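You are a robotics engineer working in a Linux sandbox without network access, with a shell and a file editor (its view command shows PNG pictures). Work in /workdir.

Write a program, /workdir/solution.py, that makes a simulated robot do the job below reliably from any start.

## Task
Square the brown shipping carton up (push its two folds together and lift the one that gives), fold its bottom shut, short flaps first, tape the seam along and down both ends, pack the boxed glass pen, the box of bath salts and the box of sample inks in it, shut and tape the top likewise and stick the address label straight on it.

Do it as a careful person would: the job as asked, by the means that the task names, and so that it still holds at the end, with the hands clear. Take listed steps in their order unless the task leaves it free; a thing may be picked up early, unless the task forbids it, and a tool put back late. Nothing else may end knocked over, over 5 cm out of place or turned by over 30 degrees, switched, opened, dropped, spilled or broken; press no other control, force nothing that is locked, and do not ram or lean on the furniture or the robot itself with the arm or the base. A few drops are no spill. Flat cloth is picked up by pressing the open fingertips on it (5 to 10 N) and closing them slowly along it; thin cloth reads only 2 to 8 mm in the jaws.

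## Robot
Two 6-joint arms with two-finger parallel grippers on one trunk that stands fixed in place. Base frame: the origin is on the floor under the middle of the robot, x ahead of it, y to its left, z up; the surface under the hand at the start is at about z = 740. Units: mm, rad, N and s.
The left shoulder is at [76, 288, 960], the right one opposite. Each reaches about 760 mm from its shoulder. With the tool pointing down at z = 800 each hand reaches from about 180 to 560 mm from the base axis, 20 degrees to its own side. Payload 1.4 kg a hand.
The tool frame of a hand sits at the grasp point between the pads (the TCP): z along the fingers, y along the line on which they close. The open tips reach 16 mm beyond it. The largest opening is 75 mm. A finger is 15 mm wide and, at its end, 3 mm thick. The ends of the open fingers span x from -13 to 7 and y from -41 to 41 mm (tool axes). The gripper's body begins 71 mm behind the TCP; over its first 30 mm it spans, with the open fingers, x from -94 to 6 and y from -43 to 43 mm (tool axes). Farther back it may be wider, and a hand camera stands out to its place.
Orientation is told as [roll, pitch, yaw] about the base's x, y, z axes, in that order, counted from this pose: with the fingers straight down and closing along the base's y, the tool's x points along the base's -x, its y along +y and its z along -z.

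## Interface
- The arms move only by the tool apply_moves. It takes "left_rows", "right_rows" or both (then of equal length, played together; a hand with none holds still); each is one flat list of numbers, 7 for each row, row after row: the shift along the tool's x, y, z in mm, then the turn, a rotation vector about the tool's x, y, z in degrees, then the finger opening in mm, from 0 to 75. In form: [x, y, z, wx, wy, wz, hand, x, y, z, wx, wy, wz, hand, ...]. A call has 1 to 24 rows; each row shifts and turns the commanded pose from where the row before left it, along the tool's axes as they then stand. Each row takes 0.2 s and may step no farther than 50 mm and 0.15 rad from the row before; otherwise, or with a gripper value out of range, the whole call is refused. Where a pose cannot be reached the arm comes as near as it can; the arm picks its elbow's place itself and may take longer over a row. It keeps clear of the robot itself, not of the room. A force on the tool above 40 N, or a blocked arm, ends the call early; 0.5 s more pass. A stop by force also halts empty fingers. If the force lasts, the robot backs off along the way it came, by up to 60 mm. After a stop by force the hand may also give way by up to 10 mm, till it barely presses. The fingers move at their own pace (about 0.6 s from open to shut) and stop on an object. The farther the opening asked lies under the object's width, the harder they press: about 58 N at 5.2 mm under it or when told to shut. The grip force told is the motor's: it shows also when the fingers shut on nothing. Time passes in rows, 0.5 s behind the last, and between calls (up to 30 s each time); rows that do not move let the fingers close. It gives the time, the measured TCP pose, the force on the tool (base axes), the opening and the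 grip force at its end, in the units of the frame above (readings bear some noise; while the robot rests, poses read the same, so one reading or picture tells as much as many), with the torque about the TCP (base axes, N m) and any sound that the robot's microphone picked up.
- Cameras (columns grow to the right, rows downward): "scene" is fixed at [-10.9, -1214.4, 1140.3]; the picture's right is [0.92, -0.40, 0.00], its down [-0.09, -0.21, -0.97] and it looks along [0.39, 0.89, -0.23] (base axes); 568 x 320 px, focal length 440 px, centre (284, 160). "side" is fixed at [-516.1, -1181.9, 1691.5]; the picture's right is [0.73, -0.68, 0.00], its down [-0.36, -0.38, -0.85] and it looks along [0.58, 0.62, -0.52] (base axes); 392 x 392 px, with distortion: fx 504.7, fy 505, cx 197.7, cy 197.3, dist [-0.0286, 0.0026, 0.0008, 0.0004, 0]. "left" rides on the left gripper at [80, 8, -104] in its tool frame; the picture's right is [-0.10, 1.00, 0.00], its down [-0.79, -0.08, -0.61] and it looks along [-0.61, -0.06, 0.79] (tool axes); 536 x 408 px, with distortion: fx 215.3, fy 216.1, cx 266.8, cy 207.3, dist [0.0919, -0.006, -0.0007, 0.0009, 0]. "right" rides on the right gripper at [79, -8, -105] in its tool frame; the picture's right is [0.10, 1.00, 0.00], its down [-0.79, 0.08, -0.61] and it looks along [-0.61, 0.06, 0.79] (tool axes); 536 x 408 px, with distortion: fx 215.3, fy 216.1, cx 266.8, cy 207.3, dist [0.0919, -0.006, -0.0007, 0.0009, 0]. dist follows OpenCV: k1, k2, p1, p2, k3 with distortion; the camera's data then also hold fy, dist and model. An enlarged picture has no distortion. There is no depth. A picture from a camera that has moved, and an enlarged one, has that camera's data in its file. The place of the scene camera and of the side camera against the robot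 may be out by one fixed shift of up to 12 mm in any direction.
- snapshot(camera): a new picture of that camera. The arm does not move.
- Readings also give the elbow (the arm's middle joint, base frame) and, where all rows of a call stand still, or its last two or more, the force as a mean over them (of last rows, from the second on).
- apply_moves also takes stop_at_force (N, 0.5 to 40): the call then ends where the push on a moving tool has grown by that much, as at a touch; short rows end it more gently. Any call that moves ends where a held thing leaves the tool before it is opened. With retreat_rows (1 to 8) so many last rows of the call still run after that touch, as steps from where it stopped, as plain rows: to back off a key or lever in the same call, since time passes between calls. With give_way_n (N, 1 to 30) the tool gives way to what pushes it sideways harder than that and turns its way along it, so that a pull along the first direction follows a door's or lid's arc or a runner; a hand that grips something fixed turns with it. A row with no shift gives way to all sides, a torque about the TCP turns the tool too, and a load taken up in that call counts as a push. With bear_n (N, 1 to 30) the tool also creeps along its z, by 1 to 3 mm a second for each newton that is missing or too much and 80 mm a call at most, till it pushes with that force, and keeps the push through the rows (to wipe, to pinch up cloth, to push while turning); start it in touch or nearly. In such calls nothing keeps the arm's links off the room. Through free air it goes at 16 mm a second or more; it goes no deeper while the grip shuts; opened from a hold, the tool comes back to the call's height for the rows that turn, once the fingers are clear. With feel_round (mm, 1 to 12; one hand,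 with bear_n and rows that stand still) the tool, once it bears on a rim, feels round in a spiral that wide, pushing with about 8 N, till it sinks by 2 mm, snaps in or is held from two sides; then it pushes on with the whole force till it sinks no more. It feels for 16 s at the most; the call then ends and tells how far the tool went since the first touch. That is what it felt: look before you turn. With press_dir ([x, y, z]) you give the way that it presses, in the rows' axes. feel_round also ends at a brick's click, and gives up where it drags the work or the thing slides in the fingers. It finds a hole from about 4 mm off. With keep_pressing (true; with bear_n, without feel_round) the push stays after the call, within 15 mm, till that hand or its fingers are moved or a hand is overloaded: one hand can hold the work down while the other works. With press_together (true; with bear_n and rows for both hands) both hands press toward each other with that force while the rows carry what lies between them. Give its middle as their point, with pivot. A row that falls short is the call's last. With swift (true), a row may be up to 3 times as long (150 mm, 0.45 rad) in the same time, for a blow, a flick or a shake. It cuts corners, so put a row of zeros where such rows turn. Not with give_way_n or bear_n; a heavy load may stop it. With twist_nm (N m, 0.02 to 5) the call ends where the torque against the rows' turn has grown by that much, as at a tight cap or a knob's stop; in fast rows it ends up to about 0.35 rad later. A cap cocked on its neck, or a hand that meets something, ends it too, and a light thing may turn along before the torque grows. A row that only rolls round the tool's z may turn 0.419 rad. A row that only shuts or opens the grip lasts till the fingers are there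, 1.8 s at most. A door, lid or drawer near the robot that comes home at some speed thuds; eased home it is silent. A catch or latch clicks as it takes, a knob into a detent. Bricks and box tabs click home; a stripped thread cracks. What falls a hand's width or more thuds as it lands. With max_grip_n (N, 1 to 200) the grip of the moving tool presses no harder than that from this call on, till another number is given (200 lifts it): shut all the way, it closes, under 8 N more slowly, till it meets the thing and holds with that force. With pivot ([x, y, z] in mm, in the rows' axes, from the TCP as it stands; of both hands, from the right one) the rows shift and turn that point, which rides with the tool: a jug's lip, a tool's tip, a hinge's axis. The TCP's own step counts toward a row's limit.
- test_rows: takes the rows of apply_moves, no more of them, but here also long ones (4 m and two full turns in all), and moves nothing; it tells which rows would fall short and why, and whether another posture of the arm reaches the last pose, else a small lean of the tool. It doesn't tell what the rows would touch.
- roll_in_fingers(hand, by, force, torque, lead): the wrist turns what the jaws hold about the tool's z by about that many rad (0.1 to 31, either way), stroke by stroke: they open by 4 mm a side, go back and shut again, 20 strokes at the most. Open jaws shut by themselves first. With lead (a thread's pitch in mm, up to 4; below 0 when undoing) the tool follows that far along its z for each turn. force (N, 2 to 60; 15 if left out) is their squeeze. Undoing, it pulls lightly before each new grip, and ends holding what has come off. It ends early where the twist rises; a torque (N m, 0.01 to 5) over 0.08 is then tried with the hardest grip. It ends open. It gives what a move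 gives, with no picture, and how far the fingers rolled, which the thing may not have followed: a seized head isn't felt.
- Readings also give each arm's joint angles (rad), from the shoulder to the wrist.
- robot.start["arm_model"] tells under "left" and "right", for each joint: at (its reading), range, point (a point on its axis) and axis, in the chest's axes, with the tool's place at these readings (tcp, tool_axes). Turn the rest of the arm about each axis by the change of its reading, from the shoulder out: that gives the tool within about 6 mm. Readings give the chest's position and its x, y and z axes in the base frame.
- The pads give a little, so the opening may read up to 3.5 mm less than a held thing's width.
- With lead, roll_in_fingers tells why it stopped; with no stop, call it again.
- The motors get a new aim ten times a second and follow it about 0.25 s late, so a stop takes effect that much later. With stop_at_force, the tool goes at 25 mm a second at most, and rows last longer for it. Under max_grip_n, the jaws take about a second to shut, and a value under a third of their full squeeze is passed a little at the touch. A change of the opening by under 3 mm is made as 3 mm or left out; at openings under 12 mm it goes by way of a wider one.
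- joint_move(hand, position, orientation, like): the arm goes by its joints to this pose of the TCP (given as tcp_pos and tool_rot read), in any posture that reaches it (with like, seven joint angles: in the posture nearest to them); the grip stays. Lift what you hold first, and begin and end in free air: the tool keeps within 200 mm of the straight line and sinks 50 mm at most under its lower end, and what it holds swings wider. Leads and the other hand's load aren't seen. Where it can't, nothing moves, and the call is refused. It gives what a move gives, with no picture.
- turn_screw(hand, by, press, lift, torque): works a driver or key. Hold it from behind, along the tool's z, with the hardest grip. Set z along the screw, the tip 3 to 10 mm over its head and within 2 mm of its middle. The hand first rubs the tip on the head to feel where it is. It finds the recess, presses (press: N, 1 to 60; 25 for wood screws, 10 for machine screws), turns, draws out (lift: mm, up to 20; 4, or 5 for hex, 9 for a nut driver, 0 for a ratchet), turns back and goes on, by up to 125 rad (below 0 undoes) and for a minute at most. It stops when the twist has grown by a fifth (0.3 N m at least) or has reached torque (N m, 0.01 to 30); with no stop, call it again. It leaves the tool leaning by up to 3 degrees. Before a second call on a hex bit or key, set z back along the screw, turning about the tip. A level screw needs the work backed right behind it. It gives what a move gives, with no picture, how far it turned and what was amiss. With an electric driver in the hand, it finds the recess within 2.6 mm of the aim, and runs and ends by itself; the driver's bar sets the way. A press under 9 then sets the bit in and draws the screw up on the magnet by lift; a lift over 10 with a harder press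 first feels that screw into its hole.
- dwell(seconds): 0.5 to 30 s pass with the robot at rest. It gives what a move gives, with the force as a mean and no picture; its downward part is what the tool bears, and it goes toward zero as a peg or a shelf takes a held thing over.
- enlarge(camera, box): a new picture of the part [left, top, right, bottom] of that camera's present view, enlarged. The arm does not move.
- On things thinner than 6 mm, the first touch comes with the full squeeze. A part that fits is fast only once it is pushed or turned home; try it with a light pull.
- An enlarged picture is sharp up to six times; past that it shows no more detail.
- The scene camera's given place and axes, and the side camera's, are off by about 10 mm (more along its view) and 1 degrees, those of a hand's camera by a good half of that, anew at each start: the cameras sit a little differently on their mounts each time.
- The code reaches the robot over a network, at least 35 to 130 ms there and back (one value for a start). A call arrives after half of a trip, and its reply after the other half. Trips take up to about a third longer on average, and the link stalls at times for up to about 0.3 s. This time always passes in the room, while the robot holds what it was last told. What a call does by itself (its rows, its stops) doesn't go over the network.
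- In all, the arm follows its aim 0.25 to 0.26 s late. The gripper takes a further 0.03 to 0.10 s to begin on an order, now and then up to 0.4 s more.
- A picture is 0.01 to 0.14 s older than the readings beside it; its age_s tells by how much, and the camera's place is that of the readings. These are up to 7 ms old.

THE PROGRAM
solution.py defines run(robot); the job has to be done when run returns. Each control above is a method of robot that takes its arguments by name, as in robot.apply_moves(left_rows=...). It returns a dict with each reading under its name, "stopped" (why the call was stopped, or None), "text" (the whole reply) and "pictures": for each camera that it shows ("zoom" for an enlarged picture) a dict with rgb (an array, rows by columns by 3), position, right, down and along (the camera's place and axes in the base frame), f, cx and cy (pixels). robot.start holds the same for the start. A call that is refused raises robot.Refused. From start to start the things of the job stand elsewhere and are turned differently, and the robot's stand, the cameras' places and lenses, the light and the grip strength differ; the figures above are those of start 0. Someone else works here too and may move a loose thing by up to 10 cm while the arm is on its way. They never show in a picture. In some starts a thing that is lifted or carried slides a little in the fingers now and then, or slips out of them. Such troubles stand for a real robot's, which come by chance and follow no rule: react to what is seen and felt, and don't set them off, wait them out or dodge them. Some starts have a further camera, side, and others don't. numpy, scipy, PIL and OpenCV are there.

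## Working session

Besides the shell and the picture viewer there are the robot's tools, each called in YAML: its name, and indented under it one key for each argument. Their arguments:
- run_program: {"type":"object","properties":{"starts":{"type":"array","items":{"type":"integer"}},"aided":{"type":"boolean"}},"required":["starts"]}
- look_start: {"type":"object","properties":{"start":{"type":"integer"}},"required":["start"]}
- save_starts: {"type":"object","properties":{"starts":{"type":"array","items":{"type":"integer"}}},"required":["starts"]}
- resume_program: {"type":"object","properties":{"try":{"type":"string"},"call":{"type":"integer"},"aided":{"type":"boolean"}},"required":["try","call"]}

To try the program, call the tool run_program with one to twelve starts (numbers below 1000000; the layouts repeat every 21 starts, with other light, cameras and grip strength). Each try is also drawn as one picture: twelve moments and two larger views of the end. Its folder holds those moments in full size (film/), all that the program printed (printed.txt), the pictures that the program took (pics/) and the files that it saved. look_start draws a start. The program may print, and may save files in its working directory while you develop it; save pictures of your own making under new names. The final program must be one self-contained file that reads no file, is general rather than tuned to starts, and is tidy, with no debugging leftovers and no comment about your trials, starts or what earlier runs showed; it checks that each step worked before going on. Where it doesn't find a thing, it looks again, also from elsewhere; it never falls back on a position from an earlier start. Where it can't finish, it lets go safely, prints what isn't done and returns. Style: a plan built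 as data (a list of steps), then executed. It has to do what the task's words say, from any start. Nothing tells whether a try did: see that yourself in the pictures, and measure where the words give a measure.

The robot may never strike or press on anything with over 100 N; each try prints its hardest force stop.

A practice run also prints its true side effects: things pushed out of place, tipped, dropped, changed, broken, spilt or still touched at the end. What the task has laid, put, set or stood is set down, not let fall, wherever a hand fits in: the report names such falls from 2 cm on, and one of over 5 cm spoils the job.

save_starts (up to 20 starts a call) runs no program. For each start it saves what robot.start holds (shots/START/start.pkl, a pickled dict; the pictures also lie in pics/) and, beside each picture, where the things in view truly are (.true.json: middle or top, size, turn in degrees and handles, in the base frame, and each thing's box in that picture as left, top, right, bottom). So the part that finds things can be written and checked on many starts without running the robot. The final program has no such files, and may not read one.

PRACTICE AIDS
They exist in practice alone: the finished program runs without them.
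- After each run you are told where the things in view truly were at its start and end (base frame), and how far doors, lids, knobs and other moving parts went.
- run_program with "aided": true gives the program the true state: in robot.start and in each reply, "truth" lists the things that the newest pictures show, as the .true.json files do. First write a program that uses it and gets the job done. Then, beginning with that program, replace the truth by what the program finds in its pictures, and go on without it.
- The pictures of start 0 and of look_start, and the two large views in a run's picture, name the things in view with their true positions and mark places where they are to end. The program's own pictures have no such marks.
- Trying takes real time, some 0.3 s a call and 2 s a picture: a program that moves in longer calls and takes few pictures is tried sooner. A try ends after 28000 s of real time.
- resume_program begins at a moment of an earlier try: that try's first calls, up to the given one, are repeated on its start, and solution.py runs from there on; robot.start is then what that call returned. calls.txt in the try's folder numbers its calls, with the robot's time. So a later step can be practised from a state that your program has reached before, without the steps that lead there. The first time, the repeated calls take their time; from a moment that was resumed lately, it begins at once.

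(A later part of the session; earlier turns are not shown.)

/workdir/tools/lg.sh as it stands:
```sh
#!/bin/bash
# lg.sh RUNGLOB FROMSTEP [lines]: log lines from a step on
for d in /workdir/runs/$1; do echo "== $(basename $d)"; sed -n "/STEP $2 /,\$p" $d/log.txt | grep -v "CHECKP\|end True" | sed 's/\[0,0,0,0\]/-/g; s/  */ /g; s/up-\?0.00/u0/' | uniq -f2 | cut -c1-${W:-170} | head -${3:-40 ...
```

```bash
cd /workdir; W=200 tools/lg.sh '076_start1' 2 60
```

```text
== 076_start1
42 100s STEP 2 find the table and the things on it
42 100s calib [ 489.9 -269.3 -90.8] [ 0.1 0.5 -0.9 -4.3 0.1 -1.1 -0.5 0.8 -1.1 0.4 -0.2] [-0. -0.1 0.5 0.1 0.7 1.8 0.5 -0.8 1.7 -0.3 -0.4]
50 113s search label [647.7 12.5] 7 err [-2.7 2.2 0. ] 0.2 tilt 0 
50 113s search tape gun [ 477.4 -646.9] 13 err [ 2.9 -3.5 0. ] 1.0 tilt 0 
50 113s search pen [417.6 174.1] 97 err [ 1.2 -0.9 0.5] -0.2 tilt 0 
50 113s search bath salts [542.8 164.9] 105 err [ 2.7 -0.9 0. ] -0.9 tilt 0 
50 113s search inks [437.3 -66.4] -7 err [-0. -1.8 0.5] 0.3 tilt 0 
50 113s table [ 282.2 -949.9] -0.8 board [ 782.4 -465.1]
50 113s STEP 3 choose where to work
50 113s sites {1: [435, -165, 3], -1: [430, -170, 3], 0: [410.0, -200.0, -5.0]} {1: 40, -1: 40} {1: [435.0, -165.0, 3.0], -1: [430.0, -170.0, 3.0]} [ 435 -165 3]
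50 113s STEP 4 move the goods out of the way
56 152s relook 1 pen [417.1 177.2] 97 err [ 4.4 -0.9 0.5] -0.1 tilt 0 
65 162s grasp0 pen unseen w 42.9 true-old [ 2.7 -3.5 0.6] 0
73 172s relook 1 pen [361.3 273.8] 91 err [ 4.3 -0.2 0.5] 0.4 tilt 0 
77 178s relook 1 bath salts [543.3 163.8] 106 err [ 1.5 -1.1 0. ] -0.3 tilt 0 
84 186s grasp0 bath salts [ 0.3 -0.8 2.3] [-0.1 0.3 -0.3] w 54.5 true-old [-1.5 -1.8 0.4] 0
88 194s grasp bath salts [ 0.1 -0. -0.4] [ 0. -0. -0.1] w 54.5 true-old [ 1.8 -5.6 1.4] 0
93 200s relook 1 bath salts [474.3 300.8] -90 err [-4.8 -2.2 0. ] -0.0 tilt 0 
96 207s relook 1 inks [440.6 -63.4] -7 err [2.8 1.5 0.5] 0.9 tilt 0 
102 215s grasp0 inks [1. 0.7 4.4] [-0.1 0.4 -0.1] w 51.3 true-old [-2.9 0.8 0.8] 0
105 220s grasp inks [-0.1 0. -0.2] [-0. 0.1 -0.2] w 51.3 true-old [ 0.9 -4. -4.5] 0
111 227s relook 1 inks [598.5 299.5] 0 err [-1.1 8.2 0.5] 0.6 tilt 0 
111 227s STEP 5 lay the tape gun ready
115 236s relook 0 tape gun [ 483.8 -643.5] 13 err [ 9.8 -1.6 0. ] 1.0 tilt 0 BAD
119 239s relook 0 tape gun [ 487.2 -642.7] 14 err [13.3 -1.5 0. ] 1.4 tilt 0 BAD
122 242s relook 0 tape gun [ 487. -642.8] 14 err [13.2 -1.6 0. ] 1.4 tilt 0 BAD
125 244s relook 0 tape gun [ 486.2 -643. ] 14 err [12.3 -1.6 0. ] 1.3 tilt 0 BAD
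128 246s relook 0 tape gun [ 486. -642.8] 14 err [12.1 -1.4 0. ] 1.3 tilt 0 BAD
128 246s PRINT lay the tape gun ready: the tape gun does not stay where it is seen @ lay_gun_ready>move>take>hover
137 256s relook 0 tape gun [ 485.8 -642.7] 14 err [12. -1.2 0. ] 1.4 tilt 0 BAD
140 259s relook 0 tape gun [ 487. -642.8] 14 err [13.1 -1.5 0. ] 1.3 tilt 0 BAD
143 261s relook 0 tape gun [ 487.3 -642.2] 14 err [13.5 -1. 0. ] 1.4 tilt 0 BAD
146 263s relook 0 tape gun [ 486.3 -642.4] 14 err [12.6 -1. 0. ] 1.3 tilt 0 BAD
149 266s relook 0 tape gun [ 486.1 -642.2] 14 err [12.4 -0.7 0. ] 1.5 tilt 0 BAD
149 266s PRINT lay the tape gun ready: the tape gun does not stay where it is seen @ lay_gun_ready>move>take>hover
156 274s relook 0 tape gun [ 486.7 -642.8] 14 err [12.8 -1.5 0. ] 1.4 tilt 0 BAD
159 276s relook 0 tape gun [ 489.1 -641.9] 14 err [15.4 -1.1 0. ] 1.4 tilt 0 BAD
162 278s relook 0 tape gun [ 488.4 -642.4] 14 err [14.6 -1.5 0. ] 1.4 tilt 0 BAD
165 281s relook 0 tape gun [ 488.5 -642.5] 14 err [14.7 -1.6 0. ] 1.3 tilt 0 BAD
168 283s relook 0 tape gun [ 488.3 -642.6] 14 err [14.4 -1.7 0. ] 1.4 tilt 0 BAD
168 283s PRINT lay the tape gun ready: the tape gun does not stay where it is seen @ lay_gun_ready>move>take>hover
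174 290s relook 0 tape gun [ 487.8 -642.8] 14 err [13.9 -1.8 0. ] 1.3 tilt 0 BAD
177 293s relook 0 tape gun [ 488.4 -643.4] 13 err [14.4 -2.4 0. ] 1.2 tilt 0 BAD
180 295s relook 0 tape gun [ 486.7 -643.5] 13 err [12.6 -2.2 0. ] 1.2 tilt 0 BAD
183 297s relook 0 tape gun [ 486.8 -643.3] 13 err [12.8 -2. 0. ] 1.2 tilt 0 BAD
186 300s relook 0 tape gun [ 486.7 -643.3] 13 err [12.7 -2. 0. ] 1.3 tilt 0 BAD
186 300s PRINT lay the tape gun ready: the tape gun does not stay where it is seen @ lay_gun_ready>move>take>hover
192 307s relook 0 tape gun [ 489.2 -642.4] 14 err [15.4 -1.6 0. ] 1.4 tilt 0 BAD
195 309s relook 0 tape gun [ 486.6 -643.5] 13 err [12.6 -2.1 0. ] 1.3 tilt 0 BAD
198 312s relook 0 tape gun [ 486.4 -643.3] 14 err [12.4 -1.9 0. ] 1.3 tilt 0 BAD
201 314s relook 0 tape gun [ 486.9 -642.7] 14 err [13. -1.5 0. ] 1.4 tilt 0 BAD
204 316s relook 0 tape gun [ 486.5 -642.6] 14 err [12.6 -1.2 0. ] 1.5 tilt 0 BAD
204 316s PRINT lay the tape gun ready: the tape gun does not stay where it is seen @ lay_gun_ready>move>take>hover
207 321s end False cpu8
207 321s PRINT stopped after step 5 @ run>work
```

```bash
cd /workdir; cat src/carrying.py src/things.py
```

```text
# ----------------------------------------------------------------------------------------------------------------------
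# Taking things and setting them down
# ----------------------------------------------------------------------------------------------------------------------

HOVER = 60 * Z


def load_of(thing, grasp):
    return dict(held=moved(inv(grasp), thing.balls()), weight=thing.weight, middle=inv(grasp)[:3, 3])


class Carrying:
    """Takes things and sets them down."""

    def __init__(self, rig, sight):
        self.rig, self.sight, self.loads, self.lost = rig, sight, {}, []

    def rate(self, arm, thing, frames, grasps, spare=16):
        """For each frame of the thing and each grasp, how awkward it is to take it there or to set it down."""
        tools = np.reshape(frames, (-1, 1, 4, 4)) @ np.reshape(grasps, (-1, 4, 4))
        costs = np.zeros(tools.shape[:2])
        for above in (0 * Z, HOVER):
            qs, slack = arm.chain.inverse(pose(above) @ tools)
            free = np.full(len(qs), -1.0)
            if (slack > 0).any():
                free[slack > 0] = self.rig.clearance(arm, qs[slack > 0], (thing.name, "table", "arm"), min(thing.width + spare, 75), touched=[TABLE_TOP])
            costs += np.where(free > 2, 60 * np.maximum(0.3 - slack, 0) ** 2 + 0.01 * np.maximum(25 - free, 0) ** 2, np.inf).reshape(costs.shape)
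        return costs

    def room_at(self, thing, frames):
        """For frames of a thing, how far it would be from all others; below 0 where it would not lie safely on the table."""
        balls, frames = thing.balls(), np.array(frames)
        centres = balls[:, :3] @ frames[:, :3, :3].transpose(0, 2, 1) + frames[:, None, :3, 3]
        room = np.min([(box.distance(centres) - balls[:, 3]).min(axis=1) for box in self.rig.besides(thing.name) + TRUNK], axis=0)
        return np.where(self.sight.on_table(frames[:, :3, 3], 40) & (self.sight.on_table(centres, 5).mean(axis=1) > 0.75), room, -50)

    def plan_move(self, arm, thing, grasps, grasp_costs, spots, spot_costs):
        """The best grasp with which to take the thing to one of these spots, and that spot; or None."""
        here = self.rate(arm, thing, thing.frame, grasps)[0] + grasp_costs
        usable = np.argsort(here)[:min(np.isfinite(here).sum(), 16)]
        room, spots = self.room_at(thing, spots), np.array(spots)
        spot_costs = np.where(room > 10, spot_costs + 0.005 * np.maximum(45 - room, 0) ** 2, np.inf)
        free = np.argsort(spot_costs)[:min(np.isfinite(spot_costs).sum(), 600)]
        if not len(usable) or not len(free):
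            return None
        costs = self.rate(arm, thing, spots[free], np.array(grasps)[usable]) + here[usable] + spot_costs[free, None]
        spot, grasp = np.unravel_index(costs.argmin(), costs.shape)
        return (grasps[usable[grasp]], spots[free[spot]]) if np.isfinite(costs.min()) else None

    def hover(self, arm, thing, grasp):
        """Takes the open hand over the thing, and follows it till two looks agree on where it lies."""
        rig = self.rig
        for _ in range(5):
            spare = first((spare if np.isfinite(self.rate(arm, thing, thing.frame, grasp, spare)) else None for spare in (34, 24, 16)),
                          f"the {thing.name} no longer lies as the grasp needs it")
            rig.fingers({arm: min(thing.width + spare, 75)})
            rig.travel(arm, pose(HOVER) @ thing.frame @ grasp)
            rig.settle(arm)
            if self.sight.relook(arm, thing):
                return
        raise Trouble(f"the {thing.name} does not stay where it is seen")

    def take(self, arm, thing, grasp):
        rig = self.rig
        rig.park(rig.other(arm))
        self.hover(arm, thing, grasp)
        at, opening = thing.frame @ grasp, arm.grip
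        thing.home = thing.frame if thing.home is None else thing.home
        rig.straight({arm: [shifted(at, 0.7 * HOVER), shifted(at, 12 * Z)]}, step=15)
        if rig.settle(arm):
            rig.straight({arm: at}, rows=2)
            rig.settle(arm, within=1.5)
            rig.fingers({arm: 0}, max_grip_n=thing.squeeze)
        if arm.grip or abs(arm.width + 1 - thing.width) > 5:
            rig.fingers({arm: opening}, max_grip_n=200)
            rig.straight({arm: shifted(at, HOVER)})
            self.sight.relook(arm, thing)
            raise Trouble(f"the hand has missed the {thing.name}")
        self.hold(arm, thing, inv(thing.frame) @ arm.tool)
        thing.seen_grasp = None
        thing.seen_grasp = self.sight.grasp_of(arm, thing)
        rig.straight({arm: shifted(at, HOVER)}, step=12)

    def hold(self, arm, thing, grasp):
        self.loads[arm], thing.grasp = thing, grasp
        self.rig.obstacles.pop(thing.name, None)
        vars(arm).update(load_of(thing, grasp))

    def regard(self, arm):
        """Looks whether the load has slid in the fingers, and tells so."""
        thing = self.loads[arm]
        seen = None if thing.seen_grasp is None else self.sight.grasp_of(arm, thing)
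        if seen is None or np.less(gap(seen, thing.seen_grasp), (2.5, 1.5)).all():
            return False
        self.hold(arm, thing, thing.grasp @ inv(thing.seen_grasp) @ seen)
        thing.seen_grasp = seen
        return True

    def let_go(self, arm, spare):
        arm.unload()
        arm.relax()
        self.rig.fingers({arm: min(self.loads.pop(arm).width + spare, 75)}, max_grip_n=200)

    def set_down(self, arm, frame):
        rig, thing = self.rig, self.loads[arm]
        rig.travel(arm, pose(HOVER) @ frame @ thing.grasp)
        self.regard(arm)
        at = frame @ thing.grasp
        rig.straight({arm: [shifted(at, 0.8 * HOVER), shifted(at, 8 * Z)]}, step=15)
        rig.settle(arm)
        rig.straight({arm: at}, {arm: -(thing.weight + 1) * Z}, rows=4, at=arm.middle)
        self.let_go(arm, 20)
        self.sight.place(thing, frame)
        rig.straight({arm: shifted(at, HOVER)}, step=15)
        self.sight.relook(arm, thing)

    def move(self, arm, thing, *choices):
        """Takes a thing to one of many spots, and tells whether it can. The choices are the arguments of plan_move."""
        plan = self.plan_move(arm, thing, *choices)
        if plan:
            self.take(arm, thing, plan[0])
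            self.set_down(arm, plan[1])
        return bool(plan)

    def plan_drag(self, arm, thing, grasps, grasp_costs):
        """The way of the fingertips that drag a box by its top to where the hand can take it, or None."""
        shifts = np.mgrid[-150:61:30, -120:121:30, 0:1].reshape(3, -1).T
        frames = np.array([shifted(thing.frame, shift) for shift in shifts])
        costs = (self.rate(arm, thing, frames, grasps, 34) + grasp_costs).min(axis=1) + np.linalg.norm(shifts, axis=1) / 20
        for k in np.argsort(costs)[:np.isfinite(costs).sum()]:
            stages = [thing.frame, *line([thing.frame, frames[k]])]
            room, tops = self.room_at(thing, stages), [apply(stage, thing.size / 2 * Z) for stage in stages]
            points = np.array([tops[0] + 25 * Z, *tops, tops[-1] + 25 * Z])
            way = room.min() >= min(room[0], 3) and self.rig.plan(arm, **fingertip_layers(points, np.tile(Z, (len(points), 1)), 40),
                                                                  grip=0, ignore=(thing.name, "arm"), room=3)
            if way:
                return way
        return None

    def drag(self, arm, thing, grasps, grasp_costs):
        rig = self.rig
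        rig.park(rig.other(arm))
        self.sight.inspect(arm, thing)
        way = first([self.plan_drag(arm, thing, grasps, grasp_costs)], f"the hand cannot get at the {thing.name}")
        shift = way.poses[-1, :3, 3] - way.poses[0, :3, 3]
        rig.fingers({arm: 0})
        rig.travel(arm, way.qs[0])
        rig.settle(arm)
        rig.straight({arm: way.poses[[1, 1]]}, {arm: [0 * Z, -4 * Z]}, rows=3)
        rig.straight({arm: way.poses[2:-1]}, {arm: 2 * unit(shift + 1e-6) - 4 * Z}, step=8)
        self.sight.place(thing, shifted(thing.frame, shift))
        rig.straight({arm: way.poses[-2:]}, rows=3)
        self.sight.inspect(arm, thing)

    def recover(self):
        """Backs the hands off. Sets down what they hold where they took it, and finds what has slipped out of them."""
        rig = self.rig
        rig.call("dwell", seconds=1)
        for arm, thing in list(self.loads.items()):
            if arm.has_lost_load():
                self.let_go(arm, 75)
                self.lost.append(thing)
                thing.frame = thing.lying(*arm.tool[:2, 3], 0)
        for arm in rig.arms:
            rig.withdraw(arm)
        for arm, thing in list(self.loads.items()):
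            self.set_down(arm, thing.frame)
        while self.lost:
            self.sight.search(self.lost[0])
            self.lost.pop(0)
# ----------------------------------------------------------------------------------------------------------------------
# Loose things
# ----------------------------------------------------------------------------------------------------------------------


class Thing:
    """A loose thing. Its frame lies in its middle, with x along it and z up as it lies on the table.

    Its grasp is the pose of the tool that holds it, in its frame."""

    yaws = np.arange(0, 180, 15)

    def __init__(self, name, colour, parts, weight, width, squeeze):
        self.name, self.colour, self.parts = name, colour, np.array(parts, float)
        self.weight, self.width, self.squeeze = weight, width, squeeze
        self.size = self.parts[:, 1].max(axis=0) - self.parts[:, 0].min(axis=0)
        self.frame = self.grasp = self.seen_grasp = self.home = None

    def boxes(self, frame):
        return [Box(frame, low, high) for low, high in self.parts]

    def marks(self, frame):
        """The parts that have its colour."""
        return self.boxes(frame)

    def shades(self, frame):
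        """Other parts of it, which may hide those."""
        return []

    def balls(self):
        return np.vstack([box.balls(24) for box in self.boxes(np.eye(4))])

    def span(self, frames, way):
        """For frames of it, how far it stretches along a direction."""
        return np.abs(way @ frames[:, :3, :3]) @ self.size

    def lying(self, x, y, yaw):
        return flat(x, y, yaw, TABLE - self.parts[:, 0, 2].min())


def boxed(name, colour, size, weight):
    return Thing(name, colour, [[np.multiply(size, -0.5), np.multiply(size, 0.5)]], weight, size[1], 15)


class Gun(Thing):
    """The tape gun as it lies on its side: x points to its nose, y to its roll."""

    yaws = np.arange(0, 360, 15)

    def __init__(self):
        parts = [[[-153, -29, -16], [-15, -5, 16]], [[-12, -42, -29], [90, 58, 29]], [[90, -60, -29], [152, -18, 29]]]
        super().__init__("tape gun", "red", parts, 5.6, 22, 200)

    def marks(self, frame):
        return disc(frame @ pose([38, 7.5, 0]), 35.5, 22.5, 23.5, 8) + [Box(frame, [-153, -28, -14], [-22, -6.5, 14])]

    def shades(self, frame):
        return disc(frame @ pose([38, 7.5, 0]), 54, -26, 21, 4)

    def balls(self):
        roll = [[39 + 33 * np.cos(a), 8 + 33 * np.sin(a), z, 22] for a in np.arange(8) * np.pi / 4 for z in (-10, 10)]
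        nose = [[x, y, z, 15] for x, y in ((140, -48), (115, -28), (130, -25)) for z in (-16, 16)]
        return np.array(roll + nose + [[x, -17, 0, 17] for x in range(-138, -10, 20)], float)


def disc(frame, radius, low, high, count):
    """Boxes that together make a round slab."""
    half = radius * np.tan(np.pi / 2 / count)
    return [Box(nudged(frame, [0, 0, 180 * k / count]), [-radius, -half, low], [radius, half, high]) for k in range(count)]


class Label(Thing):
    """The label on its feeder, with x pointing away from the end that juts out."""

    yaws = np.arange(-48, 49, 12)

    def __init__(self):
        super().__init__("label", "white", [[[-35, -60, -75], [85, 60, 0]], [[-58, -39, -3], [0, 39, 1]]], 0, 0, 200)

    def marks(self, frame):
        return [Box(frame, [-57, -38, -0.2], [57, 38, 0.2])]


def gun_grasp(toward_nose, lean, roll=0.0):
    """A grasp of the gun's handle from above, with the hand's camera toward its nose or away from it."""
    if toward_nose:
        return pose([-34, -17, -8], rot(Y, lean) @ axes(-Z, X))
    return pose([-42 - abs(lean - 30) * (2 if lean > 30 else 0.67), -17, -7 + abs(roll) / 8], rot(X, -roll) @ rot(Y, -lean) @ DOWN)


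def box_grasp(thing, flipped=False, lean=0.0, roll=0.0, off_centre=0.0, depth=15.0):
    """A grasp across a box from above, with the hand's camera toward its x or, flipped, away from it."""
    turned, height = rot(Z, 180 * flipped), max(thing.size[2] - depth, 22 + 0.5 * abs(roll))
    return pose(turned @ [off_centre, 0, height - thing.size[2] / 2], turned @ rot(X, roll) @ rot(Y, lean) @ axes(-Z, X))
```

```bash
cd /workdir; W=190 tools/lg.sh '076_start6' 2 120 | grep -v "roller\|heard"
```

```text
== 076_start6
41 95s STEP 2 find the table and the things on it
41 95s calib [ 478.6 -116.8 -86. ] [ 0.2 -0.3 0.2 -0.7 0.8 1.9 -1.2 0.8 -2.1 -0. -0.4] [-0.1 0.2 0.3 1.4 -1.4 -0. 1.2 -0.8 1.6 -0.3 -0.6]
49 109s search label [661.5 167.8] -24 err [1.2 1.4 0. ] 0.6 tilt 0 
49 109s search tape gun [ 570.1 -528.3] 1 err [ 4.7 -0.4 0. ] 1.2 tilt 0 
49 109s search pen [391.4 161.2] 68 err [-0.4 -1.8 0.5] 0.1 tilt 0 
49 109s search bath salts [508.9 321.3] 75 err [-1.5 -1.4 0. ] -0.5 tilt 0 
49 109s search inks [546.4 113.4] 129 err [-2.1 -1.6 0.5] 0.7 tilt 0 
49 109s table [ 292. -800.] 0.0 board [ 818.3 -225.8]
49 109s STEP 3 choose where to work
49 109s sites {1: [435, -165, 3], -1: [430, -170, 3], 0: [410.0, -200.0, -5.0]} {1: 40, -1: 40} {1: [435.0, -165.0, 3.0], -1: [430.0, -170.0, 3.0]} [ 435 -165 3]
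49 109s STEP 4 move the goods out of the way
54 147s relook 1 pen [391.2 160.3] 68 err [-1.3 -2. 0.5] 0.4 tilt 0 
62 156s grasp0 pen [-0. -2.2 2.8] [-0.1 -0. -0.4] w 43.0 true-old [0.7 1.9 0.6] 0
65 161s grasp pen [ 0. -0. 0.7] [-0. 0.5 0. ] w 43.0 true-old [0.4 2.9 0.3] 1
70 166s relook 1 pen [359.4 422.2] 90 err [-3.1 -1.4 0.5] 0.1 tilt 0 
73 174s relook 1 inks [544.5 113.9] 128 err [-0.6 -0.5 0.5] 0.4 tilt 0 
78 181s grasp0 inks [-1.7 -1.6 4. ] [-0. -0.3 -0.3] w 51.2 true-old [-1.5 -0.9 0.8] 0
81 186s grasp inks [-0.2 -0. 0.2] [-0. 0.3 -0.2] w 51.2 true-old [-0.9 0.2 1.4] 1
89 194s relook 1 inks [627.1 420. ] 180 err [-2. -0. 0.5] 0.6 tilt 0 
89 194s STEP 5 lay the tape gun ready
94 204s relook 1 tape gun [ 570.9 -527.7] 1 err [5.6 0.2 0. ] 0.9 tilt 0 
103 212s grasp0 tape gun [-3.2 -2. -0.2] [-0.3 -0.7 -0.1] w 21.8 true-old [-2.5 -1.6 1.6] 0
106 220s grasp tape gun [-2.4 -0.5 1.1] [ 0.2 -0.2 0.4] w 21.8 true-old [-5.1 2.8 -0.7] 1
113 227s relook 1 tape gun [ 358.5 -710.1] -133 err [5. 2.5 0. ] 0.9 tilt 0 
113 227s STEP 6 slide the flat carton to its site
117 235s seen [484.0, -192.1, 4.0] u0 c2.4 - - cpu1
117 235s true [483.1, -191.4, 3.9] u0 c2.0 - - 
123 245s . arrived l[ 0.6 -0.4 0.8] r[ 0.9 -0.3 1.3] | [483.1, -191.4, 3.9] u0 c2.0 - -
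132 258s seen [416.9, -269.3, -3.1] u0 c2.3 - - cpu0
132 258s true [416.2, -268.4, -3.0] u0 c2.0 - - 
132 258s STEP 7 push the carton's folds together
138 271s . arrived l[-1.7 1.1 -3.5] r[-0.7 -0.8 -0.4] | [416.2, -268.3, -3.0] u0 c2.0 - -
141 274s . bent 2.3 l[ 1. 0.8 -0.1] r[-1.8 0.4 -1.3] | [416.2, -268.3, -3.0] u0 c2.0 - -
145 281s . bent 13.0 l[ 3.9 -4.8 1.1] r[-5.5 12.3 -1.3] | [415.5, -265.5, -3.8] u0 c12.7 - -
146 285s . bent 54.0 l[ 5.3 -4.8 -0.2] r[-2. 2.8 -1.3] | [419.7, -240.5, -3.7] u0 c53.0 - -
147 291s . bent 116.0 l[ 5.2 -4.5 0.2] r[ 1.9 7. -4.8] | [426.0, -157.4, -2.9] u0 c120.3 - -
149 308s . bent 62.0 l[-1.4 0.8 -7.4] r[ 1.7 0.7 -0.7] | [421.0, -218.2, -3.5] u0 c72.2 - -
153 312s seen [424.2, -219.7, -2.9] u0 c70.0 [-2,0,-1,1] [0,-1,1,1] cpu1
153 312s true [420.3, -221.2, -3.2] u0 c70.2 - - 
153 312s STEP 8 square the carton
159 322s . arrived l[0.4 0.1 0.5] r[ 0.2 -0.9 1.1] | [420.4, -221.2, -3.3] u0 c70.1 - -
162 324s . bent 70.0 l[-0.6 -1.2 0.4] r[-0.7 -1.3 1.5] | [420.4, -221.2, -3.3] u0 c70.1 - -
166 332s . bent 114.0 l[-0.5 -1.9 -1. ] r[-0.3 4.2 -6. ] | [422.9, -161.5, -3.9] u0 c118.3 - -
167 336s . bent 114.0 l[-4.9 -5. -5.4] r[-0.2 3.7 -6.5] | [422.9, -161.5, -3.9] u0 c118.4 - -
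168 339s . bent 136.0 l[-4.4 -5.1 -4.9] r[-1. -9. 1.2] | [424.1, -144.1, -3.9] u0 c135.0 - -
170 360s . bent 90.0 l[-3.7 -4.8 1.5] r[0.6 2.2 2.4] | [419.3, -197.2, -4.3] u0 c92.6 - -
174 363s seen [423.1, -197.6, -4.2] u0 c92.9 - [0,1,0,1] cpu1
174 363s true [419.3, -197.2, -4.3] u0 c92.6 - - 
174 363s STEP 9 stand the carton bottom up
180 375s . arrived l[-1.1 -1. 1.6] r[ 0.5 -0. 1.5] | [419.3, -197.2, -4.3] u0 c92.6 - -
184 378s . clamped l[-6.2 -3.9 5.1] r[ 2.8 2.5 -0.1] | [418.6, -198.1, -2.7] u0 c90.6 - -
186 388s . carried l[-2.1 -2. 9.2] r[-3.4 4.6 2.1] | [422.6, -168.4, 2.4] up-1.00 c88.4 - -
191 398s seen [425.0, -173.9, 3.1] up-1.00 c89.4 [0,3,0,-2] [4,1,1,-1] cpu2
191 398s true [423.6, -169.3, 3.0] up-1.00 c88.5 - - 
191 398s STEP 10 fold the short flaps of the bottom
197 412s . arrived l[-0.9 -0.1 2.7] r[ 0.4 0.3 -0.2] | [423.5, -169.3, 3.0] up-1.00 c88.5 - -
232 454s . folded 148.0 l[-0.3 0.4 1.3] r[-0.1 -0.7 -1.1] | [424.0, -175.0, 3.7] up-1.00 c88.4 [0,146,0,147] [0,0,1,0]
241 467s seen [427.1, -175.8, 3.8] up-1.00 c87.6 [-1,88,1,88] [0,-2,2,0] cpu1
241 467s true [424.1, -174.8, 3.7] up-1.00 c88.3 [0,88,0,89] [0,0,1,0] 
241 467s STEP 11 fold the long flaps of the bottom
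247 480s . arrived l[-0.5 1.3 -0.8] r[-0.4 0.1 -1.5] | [424.1, -174.8, 3.7] up-1.00 c88.3 [0,88,0,89] [0,0,1,0]
251 486s . pushed l[-0.5 0.2 -0.1] r[ 0.6 -1.5 -0.7] | [429.0, -170.8, 38.9] up-1.00 c90.4 [0,88,0,89] [0,0,1,0]
256 494s seen [430.6, -170.5, 38.7] up-1.00 c90.8 [1,88,-1,88] [1,0,1,1] cpu1
256 494s true [428.6, -170.7, 38.8] up-1.00 c90.6 [0,88,0,89] [0,0,1,0] 
262 509s . arrived l[ 0.6 -0.2 -1. ] r[-0.1 0.1 -0.6] | [428.7, -170.7, 38.9] up-1.00 c90.6 [0,88,0,89] [0,0,1,0]
296 551s . folded 90.0 l[-0.4 -0.9 -0.8] r[ 0.3 0.3 -1.4] | [385.4, -213.6, 58.8] up-1.00 c87.4 [68,88,2,89] [3,0,0,0]
305 564s seen None cpu2
305 564s true [353.0, -270.9, 59.0] up-0.91 c87.4 [41,88,1,89] [2,0,0,0] BAD
305 564s PRINT fold the long flaps of the bottom: the hands cannot turn the carton @ fold_long_flaps>arrange>first
318 593s end False cpu18
318 593s PRINT stopped after step 11 @ run>work
```

```bash
cd /workdir; cat src/handling.py src/carton.py
```

```text
# ----------------------------------------------------------------------------------------------------------------------
# Handling the carton with the fingertips
# ----------------------------------------------------------------------------------------------------------------------


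def downward_turns(count, rolls):
    """Orientations of a tool, spread evenly from straight down to a little above level."""
    k = np.arange(count) + 0.5
    heights, bearings = -1 + 1.15 * k / count, k * np.pi * (3 - np.sqrt(5))
    ways = np.column_stack([np.sqrt(1 - heights ** 2) * np.cos(bearings), np.sqrt(1 - heights ** 2) * np.sin(bearings), heights])
    return np.array([axes(way, Z) @ rot(Z, roll) for way in ways for roll in np.arange(rolls) * 360 / rolls])


COARSE_TURNS, FINE_TURNS = downward_turns(90, 16), downward_turns(220, 16)
RISE = 20                                                         # how far over their middles the upright carton's walls are clamped
STEEPEST = 13                                                     # fingertips that point down farther slide on an upright wall
LEVEL_TURNS = np.array([axes(rot(Z, swing) @ rot(X, -pitch) @ Y, Z) @ rot(Z, roll)
                        for pitch in (8, STEEPEST) for swing in range(-44, 17, 4) for roll in range(0, 360, 20)])
TABLE_TOP = Box(pose(), [0, -2000, 0], [2000, 2000, TABLE])


def touching(point, normal, turns):
    """For each orientation, the tool's pose with which the fingertips touch a surface at this point."""
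    depth = (-(normal @ turns) @ TIP_CORNERS.T).max(axis=-1)
    return poses_of(point + depth[..., None] * normal - turns @ TIP, turns)


def fingertip_layers(points, normals, lean, weight=1.0, turns=FINE_TURNS, steady=True):
    """The poses with which closed fingertips may touch each of these points, leaning by so much at most, and their costs.

    A steady hand keeps its orientation."""
    leans = np.degrees(np.arccos(-normals @ turns[:, :, 2].T))
    allowed = leans < lean
    useful = allowed.all(axis=0) if steady else allowed.any(axis=0)
    return dict(layers=[touching(point, normal, turns[useful]) for point, normal in zip(points, normals)],
                costs=np.where(allowed, weight * (leans / 60) ** 2, np.inf)[:, useful], links=steady or None)


def paired_turns(rolls, leans):
    """Orientations with which both open fingertips touch a face that looks along y, and which may follow which."""
    turns = np.array([rot(Y, roll) @ axes(-Y, X) @ rot(Y, lean) for roll in rolls for lean in leans])
    roll, lean = np.divmod(np.arange(len(turns)), len(leans))
    return turns, (roll[:, None] == roll) & (np.abs(lean[:, None] - lean) <= 2), np.tile(leans, len(rolls))


Carry = namedtuple("Carry", "ways grips pushes end")
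Bend = namedtuple("Bend", "ways bed phases")
Fold = namedtuple("Fold", "ways flaps angles creasing creases")
Creasing = namedtuple("Creasing", "last place radii moments")
Touch = namedtuple("Touch", "tip tilt force opening", defaults=[0 * Z, 0])
Hold = namedtuple("Hold", "corner left right")
Phase = namedtuple("Phase", "holds settle wait", defaults=[False, 0])

DRAGS = [(lean, [x, y, 9], [190, -y, 12.5]) for lean in (30, 40) for x, y in ((-40, 0), (-80, 0), (-80, -40), (-80, 40))]
SET = 0.6                                                         # the share of a bend that a crease keeps
CREASINGS = {SHORT_WALLS: Creasing(148, 0, ([0, 90, 148], [62, 56, 38]), ([0, 17, 60, 90, 150], [0, 350, 370, 260, 170])),
             LONG_WALLS: Creasing(90, -20, ([0, 90], [60, 54]), ([0, 14, 25, 55, 70, 90], [0, 350, 430, 430, 340, 260]))}


def at_folds(corner, share=1.0, left_off=(0, 0, 0), right_off=(0, 0, 0)):
    """The left fingertips on the table at the left fold, and the right ones pushing the right fold toward them."""
    sine, cosine, beyond = np.sin(np.radians(corner)), np.cos(np.radians(corner)), max(corner - 90, 0)
    fold = np.array([LENGTH / 2 + WIDTH * cosine + BOARD * sine + 5 - beyond / 15, 0, WIDTH * sine - 3.2 + beyond / 10])
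    force = share * np.interp(corner, [5, 8, 12, 20, 30, 45, 60, 90], [24, 22, 19, 14, 10, 7, 5, 4])
    push, down = force * unit(fold + LENGTH / 2 * X), (2 + 0.15 * force) * (not np.any(left_off))
    return Hold(corner, Touch(np.add([-117, 0, 1], left_off), np.interp(corner, [60, 100], [45, 57]), push * [1, 1, 0] - down * Z),
                Touch(fold + right_off, np.interp(corner, [0, 30, 80, 110], [0, -10, -10, 8]), -push))


def astride(corner, along=0.0, down=0.0, right_off=(0, 0, 0), left_off=(0, 0, 0), opening=32):
    """The right fingers astride the raised fold, one on the upper wall and one on the right wall; the left ones at the left fold."""
    tilt, slope = np.interp(corner, [104, 136], [-30, -10]), np.radians(max(corner, 60))
    half = rot(Y, -tilt) @ X * opening / 2
    fold = LENGTH / 2 * X + rot(Y, -corner) @ X * WIDTH + BOARD * np.array([1 / np.tan(slope / 2), 0, 2])
    on_wall = fold + 2 * half[2] * np.array([1 / np.tan(slope), 0, 1])
    return Hold(corner, at_folds(max(corner, 100), 0.7, left_off).left,
                Touch(on_wall - half + right_off, tilt, np.array([-along, 0, -down]), opening))


ASIDE = (-115, 0, 170)


def raising(corner):
    """The phases that push the two folds together until the walls lean past upright, and let them spring back."""
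    def beyond(*angles):
        return [at_folds(max(angle, corner)) for angle in angles]
    return [Phase([at_folds(corner, 0, (-18, 0, 40), (15, 0, 48)), at_folds(corner, 0, (-7, 0, 0.5), (10, 0, 0))], settle=True),
            Phase([at_folds(corner, 0)] + beyond(2, 5, 8, 13)),
            Phase(beyond(19, 24, 30, 42, 54)),
            Phase(beyond(66, 78, 90, 100, 108, 116), wait=12),
            Phase([at_folds(104, 0), at_folds(90, 0), at_folds(76, 0), at_folds(62, 0, (-12, 0, 3), (12, 0, 0)),
                   at_folds(62, 0, (-24, 0, 45), (17, 0, 50))])]


def overbending(corner, wait=15):
    """The phases that take the walls from their resting angle to their stop, from where they spring back square."""
    return [Phase([astride(corner, right_off=(12, 0, 34)), astride(corner, right_off=(11, 0, 6))], settle=True),
            Phase([astride(corner, 0, 1, (9, 0, 0)), astride(corner, 1, 1.5), astride((corner + 90) / 2, 3, 2.5), astride(90, 3.5, 3),
                   astride(102, 3.5, 4), astride(114, 1, 7.5)]),
            Phase([astride(114, 0.5, 7.5, left_off=off) for off in ((-26, 0, 10), (-62, 0, 60), ASIDE)]),
            Phase([astride(angle, 0, 7, left_off=ASIDE) for angle in (121, 128, 136)], wait=wait),
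            Phase([astride(angle, 0, down, (4, 0, 0), ASIDE) for angle, down in ((125, 4), (114, 3), (102, 2), (90, 1))]
                  + [astride(90, 0, 0, off, ASIDE) for off in ((10, 0, 6), (14, 0, 36))])]


class Handling:
    """What the two hands do with the carton."""

    def __init__(self, rig):
        self.rig, self.carton, self.guesses, self.bent = rig, None, [], []

    def place_carton(self, carton):
        self.carton = carton
        self.rig.obstacles["carton"] = carton.boxes()

    def expect(self, carton, *alternatives, bent=()):
        """Notes what the carton should be like after the next action, what else it may be like, and which flaps are bent."""
        self.guesses, self.bent = [carton, self.carton, *alternatives], bent

    def has_room(self, stages, margin=3.0):
        """Whether the carton keeps clear of all other things in these stages."""
        points = np.vstack([box.skeleton() for stage in stages for box in stage.boxes()])
        points = np.vstack([points] + [points * [1, 1, 0] + Z * (TABLE + height) for height in (15, 74)])
        return all(box.distance(points).min() > margin - self.rig.squeeze for box in self.rig.besides("carton"))

    def go_to(self, ways, grips=None):
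        """Takes the hands through free air to where their ways begin."""
        self.rig.fingers(grips or dict.fromkeys(ways, 0))
        self.rig.gather({arm: way.qs[0] for arm, way in ways.items()})
        self.rig.settle(*ways, within=1.2)
        self.note("arrived")

    def plan_touches(self, tracks, stages, away=(20, 20), **limits):
        """Ways for the closed fingertips along rows of points and normals, from and to a little off the surface."""
        wishes, touched = {}, [[TABLE_TOP, *stage.boxes()] for stage in stages[:1] + stages + stages[-1:]]
        for arm, track in tracks.items():
            points, normals = np.array([track[0], *track, track[-1]]).swapaxes(0, 1)
            points[[0, -1]] += np.c_[list(away)] * normals[[0, -1]]
            wishes[arm] = dict(**fingertip_layers(points, normals, **limits), grip=0, ignore=("carton", "table"), room=4, touched=touched)
        return self.rig.plan_both(wishes)

    def plan_slide(self, carton, goal):
        """How two fingertips drag the flat carton to another site, or None."""
        stages = [carton] + [carton.copy(frame) for frame in line([carton.frame, goal.frame], 40, 8)]
        for lean, *spots in DRAGS if self.has_room(stages[2:] + stages[-1:]) else ():
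            tracks = {arm: np.array([apply(bed_of(stage), spot) for stage in stages]) for arm, spot in zip(self.rig.arms, spots)}
            ways = self.plan_touches({arm: [(point, Z) for point in track] for arm, track in tracks.items()}, stages, lean=lean)
            if ways:
                return Carry(ways, None, {arm: unit(track[-1] - track[0] + 1e-6) for arm, track in tracks.items()}, stages[-1])
        return None

    def slide(self, plan):
        rig, ways = self.rig, plan.ways
        self.expect(plan.end)
        self.go_to(ways)
        rig.straight({arm: way.poses[[1, 1]] for arm, way in ways.items()}, {arm: [0 * Z, -5 * Z] for arm in ways}, rows=3)
        rig.straight({arm: way.poses[2:-1] for arm, way in ways.items()}, {arm: 1.7 * plan.pushes[arm] - 5 * Z for arm in ways}, step=10)
        self.place_carton(plan.end)
        rig.straight({arm: way.poses[-2:] for arm, way in ways.items()}, rows=3)

    def plan_bending(self, carton, phases):
        """How both hands' closed fingertips go through the holds of these phases on the lying carton, or None."""
        def hand(touch, pitch):
            turned = bed[:3, :3] @ rot(X, pitch) @ axes(rot(Y, -touch.tilt) @ -Z, -Y)
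            return pose(apply(bed, touch.tip) - turned @ TIP, turned)
        bed, holds, pitches = bed_of(carton), [hold for phase in phases for hold in phase.holds], np.arange(-24, 49, 12)
        stages = [lying_carton(bed, hold.corner) for hold in holds]
        ways = self.has_room(stages[::2]) and self.rig.plan_both({
            arm: dict(layers=[[hand(getattr(hold, arm.name), pitch) for pitch in pitches] for hold in holds], costs=(pitches / 40) ** 2,
                      links=np.abs(pitches[:, None] - pitches) <= 12, grip=getattr(holds[0], arm.name).opening, ignore=("carton", "table"), room=2,
                      touched=[[TABLE_TOP, *stage.boxes()] for stage in stages])
            for arm in self.rig.arms})
        return Bend(ways, bed, phases) if ways else None

    def bend(self, plan):
        """Takes the fingertips through the phases, and checks that the carton keeps up with them."""
        rig, (ways, bed, phases), done = self.rig, plan, 0
        self.expect(*(lying_carton(bed, corner) for corner in (phases[-1].holds[-1].corner + 3, 78, 48, 32, 16)))
        self.go_to(ways, {arm: getattr(phases[0].holds[0], arm.name).opening for arm in ways})
        for phase in phases:
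            part, done = slice(done, done + len(phase.holds)), done + len(phase.holds)
            thrusts = {arm: [bed[:3, :3] @ getattr(hold, arm.name).force for hold in phase.holds] for arm in ways}
            rig.straight({arm: way.poses[part] for arm, way in ways.items()}, thrusts, rows=4)
            self.place_carton(lying_carton(bed, phase.holds[-1].corner))
            self.note("bent", phase.holds[-1].corner)
            if phase.settle:
                rig.settle(rig.right, within=0.6)
            if max(gap(arm.tool, arm.target)[0] for arm in ways) > 28:
                raise Trouble("the fingertips have slipped off the carton")
            if phase.wait:
                rig.call("dwell", seconds=phase.wait)

    def plan_tumble(self, carton, goal):
        """How the hands lift the carton between its short walls, turn it about its long axis and set it down, or None.

        The left hand's open fingertips turn it; it pivots on the closed fingertips of the right."""
        rig = self.rig
        frames = [carton.copy(frame).rested().frame for frame in line([carton.frame, goal.frame], 70, 15)]
        frames = [carton.frame] * 2 + [shifted(frame, 20 * Z) for frame in [carton.frame] + frames] + frames[-1:] * 2
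        stages = [carton.copy(frame) for frame in frames]
        spot = np.array([0, BOARD / 2, RISE * (TOP in (carton.up, goal.up))])
        faces = {arm: np.array([stage.wall(carton.short_wall(arm.side)) for stage in stages]) @ pose(spot) for arm in rig.arms}
        for face in faces.values():
            face[[0, -1]] = face[[0, -1]] @ pose(22 * Y)
        turns, links, leans = paired_turns(np.arange(0, 360, 15), np.arange(-21, 29, 7))
        drives = faces[rig.left][:, None] @ touching(0 * Y, Y, turns)
        on_wall = spot[2] + 41 * np.abs(turns[:, 2, 1]) < HEIGHT / 2 - 10
        costs = np.where(on_wall & (-drives[..., 2, 2] <= np.sin(np.radians(STEEPEST))), (leans / 25) ** 2, np.inf)
        pivots = fingertip_layers(faces[rig.right][:, :3, 3], faces[rig.right][:, :3, 1], 36, 3, LEVEL_TURNS)
        scene = dict(ignore=("carton",), touched=[stage.boxes() for stage in stages])
        ways = self.has_room(stages[2:-1]) and rig.plan_both({rig.left: dict(layers=drives, costs=costs, links=links, grip=75, **scene),
                                                              rig.right: dict(**pivots, grip=0, **scene)})
        pushes = {arm: -face[:, :3, 1] for arm, face in faces.items()}
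        return Carry(ways, {rig.left: 75, rig.right: 0}, pushes, stages[-1]) if ways else None

    def tumble(self, plan, force=9.0):
        rig, (ways, grips, pushes, end) = self.rig, plan
        self.expect(end, self.carton.at(end.site))
        self.go_to(ways, grips)
        rig.straight({arm: shifted(way.poses[1], 2 * pushes[arm][1]) for arm, way in ways.items()}, rows=5)
        rig.straight({arm: way.poses[1] for arm, way in ways.items()}, {arm: force * pushes[arm][1] for arm in ways}, rows=4)
        self.note("clamped")
        rig.straight({arm: way.poses[2:-1] for arm, way in ways.items()}, {arm: force * pushes[arm][2:-1] for arm in ways}, step=12, degrees=3)
        self.note("carried")
        self.place_carton(end)
        rig.straight({arm: way.poses[-2:] for arm, way in ways.items()}, rows=4)

    def plan_push(self, carton, goal):
        """How two fingertips push the standing carton toward another site, or None.

        They turn it by opposite corners of its short walls, or shove it crosswise by a long wall."""
        stages = [carton] + [carton.copy(frame) for frame in line([carton.frame, goal.frame], 40, 12)]
        turning, across = goal.site[2] - carton.site[2], apply(inv(seam_of(carton)), goal.frame[:3, 3])[1]
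        tracks = {}
        for arm in self.rig.arms:
            if abs(turning) < 10 < abs(across):
                normal = -np.sign(across) * Y
                point = (WIDTH / 2 + BOARD) * normal - 75 * arm.side * X
            else:
                normal = -arm.side * X
                point = (LENGTH / 2 + BOARD) * normal + 55 * np.sign(turning) * np.cross(Z, normal)
            tracks[arm] = [(apply(seam, point - 42 * Z), seam[:3, :3] @ normal) for seam in map(seam_of, stages)]
        ways = self.has_room(stages[1:]) and self.plan_touches(tracks, stages, lean=70, weight=2, turns=COARSE_TURNS, steady=False)
        return Carry(ways, None, None, stages[-1]) if ways else None

    def push(self, plan):
        rig, ways = self.rig, plan.ways
        self.expect(plan.end)
        self.go_to(ways)
        rig.straight({arm: way.poses[1:-1] for arm, way in ways.items()}, step=6, degrees=3)
        rig.settle(*ways)
        self.note("pushed")
        self.place_carton(plan.end)
        rig.straight({arm: way.poses[-1] for arm, way in ways.items()}, step=10)

    def plan_folding(self, carton, walls):
        """How the closed fingertips fold the upper flaps of the short or the long walls, or None."""
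        creasing, end = CREASINGS[walls], carton.up
        flaps = {arm: (carton.short_wall(arm.side) if walls == SHORT_WALLS else carton.long_wall(arm.side), end) for arm in self.rig.arms}
        start = min(min(carton.flaps[flap] for flap in flaps.values()), 80)
        angles = np.linspace(start, creasing.last, 2 + int((creasing.last - start) / 18))
        stages = [carton.folded(walls, end, angle) for angle in angles]
        tracks = {arm: [(apply(face, [creasing.place * arm.side, BOARD / 2, np.interp(angle, *creasing.radii)]), face[:3, 1])
                        for angle in angles for face in [carton.flap(*flap, angle)]] for arm, flap in flaps.items()}
        ways = self.plan_touches(tracks, stages, away=(14, 0), lean=80, weight=4, turns=COARSE_TURNS, steady=False)
        return ways and Fold(ways, flaps, angles, creasing, {arm: carton.flap(*flap, 0) for arm, flap in flaps.items()})

    def push_flaps(self, plan, angle, thrusts):
        """Takes the fingertips to where the flaps have this angle. The thrusts are given in the flaps' frames."""
        place = np.interp(angle, plan.angles, np.arange(len(plan.angles)))
        k = min(int(place), len(plan.angles) - 2)
        turns = {arm: crease[:3, :3] @ rot(X, angle) for arm, crease in plan.creases.items()}
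        self.rig.straight({arm: blend(way.poses[k + 1], way.poses[k + 2], place - k) for arm, way in plan.ways.items()},
                          {arm: turns[arm] @ thrusts[arm] for arm in turns}, rows=2)
        return turns

    def fold(self, plan, hold=4):
        """Folds two flaps toward each other step by step, holds them for their creases to set, and lets them spring back.

        Tells whether they went all the way."""
        (start, last), walls = plan.angles[[0, -1]], [wall for wall, _ in plan.flaps.values()]
        self.expect(self.carton.folded(walls, self.carton.up, SET * last), bent=list(plan.flaps.values()))
        self.go_to(plan.ways)
        extras = {arm: np.zeros(3) for arm in plan.ways}
        self.push_flaps(plan, start, extras)
        for angle in [*np.linspace(start, last, int((last - start) / 7))[1:], *[last] * hold]:
            moment = np.interp(angle - start, *plan.creasing.moments)
            for _ in range(4):
                thrusts = {arm: extra - Y * moment / np.interp(angle, *plan.creasing.radii) for arm, extra in extras.items()}
                turns = self.push_flaps(plan, angle, thrusts)
                lags = {arm: arm.lag() for arm in extras}
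                extras = {arm: np.clip(extras[arm] + 0.6 * lags[arm][1] @ turns[arm], -9, 9) for arm in extras}
                worst = max(np.linalg.norm(error) for error, _ in lags.values())
                if worst < (4 if angle == last else 7):
                    break
            if worst > 14:
                break
            if angle == last:
                self.rig.call("dwell", seconds=2)
        self.note("folded", angle)
        for back, share in zip(np.linspace(angle, max(SET * angle - 6, start), 5)[1:], (0.6, 0.3, 0.1, 0)):
            self.push_flaps(plan, back, {arm: share * thrust for arm, thrust in thrusts.items()})
        self.place_carton(self.carton.folded(walls, self.carton.up, max(SET * angle, start)))
        self.rig.straight({arm: shifted(arm.target, 22 * unit(Z + (crease[:3, :3] @ rot(X, back))[:, 1])) for arm, crease in plan.creases.items()})
        return worst < 14
# ----------------------------------------------------------------------------------------------------------------------
# The carton
# ----------------------------------------------------------------------------------------------------------------------

LENGTH, WIDTH, HEIGHT, FLAP, BOARD = 230.0, 150.0, 111.0, 76.0, 3.5
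WALLS = ("front", "right", "back", "left")
SHORT_WALLS, LONG_WALLS = ("left", "right"), ("front", "back")
TOP, SIDE, BOTTOM = 1, 0, -1


class Carton:
    """The carton's frame lies in its middle, x toward its right wall and z toward its top.

    The corner angle is 0 when it is flat and 90 when it is square; a flap's angle is 0 in line with its wall
    and 90 when it is shut."""

    def __init__(self, frame, corner=90.0, flaps=None):
        self.frame, self.corner = frame, corner
        self.flaps = dict(flaps or {(wall, end): 0.0 for wall in WALLS for end in (TOP, BOTTOM)})

    def copy(self, frame=None, corner=None):
        return Carton(self.frame if frame is None else frame, self.corner if corner is None else corner, self.flaps)

    @property
    def up(self):
        """What is uppermost: its top, a side or its bottom."""
        return int(round(self.frame[2, 2]))

    @property
    def site(self):
        """Where its middle is, and how far its length is turned from the robot's right."""
        return np.array([*self.frame[:2, 3], wrap(heading(self.frame[:, 0]) + 90)])

    def at(self, site, up=None):
        """The same carton at another site, or with another part uppermost."""
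        up = self.up if up is None else up
        return self.copy(flat(*site) @ pose(r=axes(up * Z if up else X, -Y))).rested()

    def folded(self, walls, end, angle):
        """The same carton with the flaps of these walls at an angle."""
        return Carton(self.frame, self.corner, {**self.flaps, **{(wall, end): angle for wall in walls}})

    def wall(self, name):
        """The frame in the middle of a wall's board, with y pointing out of the carton and z toward its top."""
        across = rot(Z, -self.corner)[:, 0]
        middle, turned = {"front": (-across * WIDTH / 2, 0), "right": (X * LENGTH / 2, -self.corner),
                          "back": (across * WIDTH / 2, 180), "left": (-X * LENGTH / 2, 180 - self.corner)}[name]
        return self.frame @ pose(middle, rot(Z, turned)) @ pose(Y * BOARD / 2)

    def flap(self, name, end, angle=None):
        """The frame in the middle of a flap's crease, with y on its outer side and z toward its free edge."""
        angle = self.flaps[name, end] if angle is None else angle
        height = HEIGHT / 2 - (BOARD if name in SHORT_WALLS else 0)
        return self.wall(name) @ pose(Z * end * height, np.diag([end, 1.0, end]) @ rot(X, angle))

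    def short_wall(self, side):
        """The short wall on the robot's left (1) or right (-1)."""
        return max(SHORT_WALLS, key=lambda name: side * self.wall(name)[1, 3])

    def long_wall(self, side):
        """The long wall that is farther from the robot (1) or nearer (-1)."""
        return max(LONG_WALLS, key=lambda name: side * self.wall(name)[0, 3])

    def panels(self):
        """A box for each wall and flap."""
        boxes = {}
        for name in WALLS:
            half = np.array([WIDTH, BOARD, HEIGHT - 2 * BOARD] if name in SHORT_WALLS else [LENGTH, BOARD, HEIGHT]) / 2
            boxes[name] = Box(self.wall(name), -half, half)
            for end in (TOP, BOTTOM):
                boxes[name, end] = Box(self.flap(name, end), [3 - half[0], -BOARD / 2, 0], [half[0] - 3, BOARD / 2, FLAP])
        return boxes

    def boxes(self):
        return list(self.panels().values())

    def corners(self):
        return np.vstack([box.corners() for box in self.boxes()])

    def rested(self):
        """The same carton, lowered or raised on to the table."""
        return self.copy(shifted(self.frame, Z * (TABLE - self.corners()[:, 2].min())))


def lying_carton(bed, corner):
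    """The carton on its front wall, whose middle is at a frame on the table, with its x along the frame's."""
    across = WIDTH / 2 * rot(Y, -corner)[:, 0]
    return Carton(bed @ pose(across + BOARD * Z, axes(Y, X)), corner)


def bed_of(carton):
    """The frame on the table under the middle of the lying carton's front wall."""
    return flat(*apply(carton.frame, rot(Z, -carton.corner)[:, 0] * -WIDTH / 2)[:2], carton.site[2] - 90)


def seam_of(carton):
    """The frame in the middle of the standing carton's upper face, with x along the seam to the robot's right."""
    return flat(*carton.site[:2], carton.site[2] - 90, carton.frame[2, 3] + (HEIGHT + BOARD) / 2)
```

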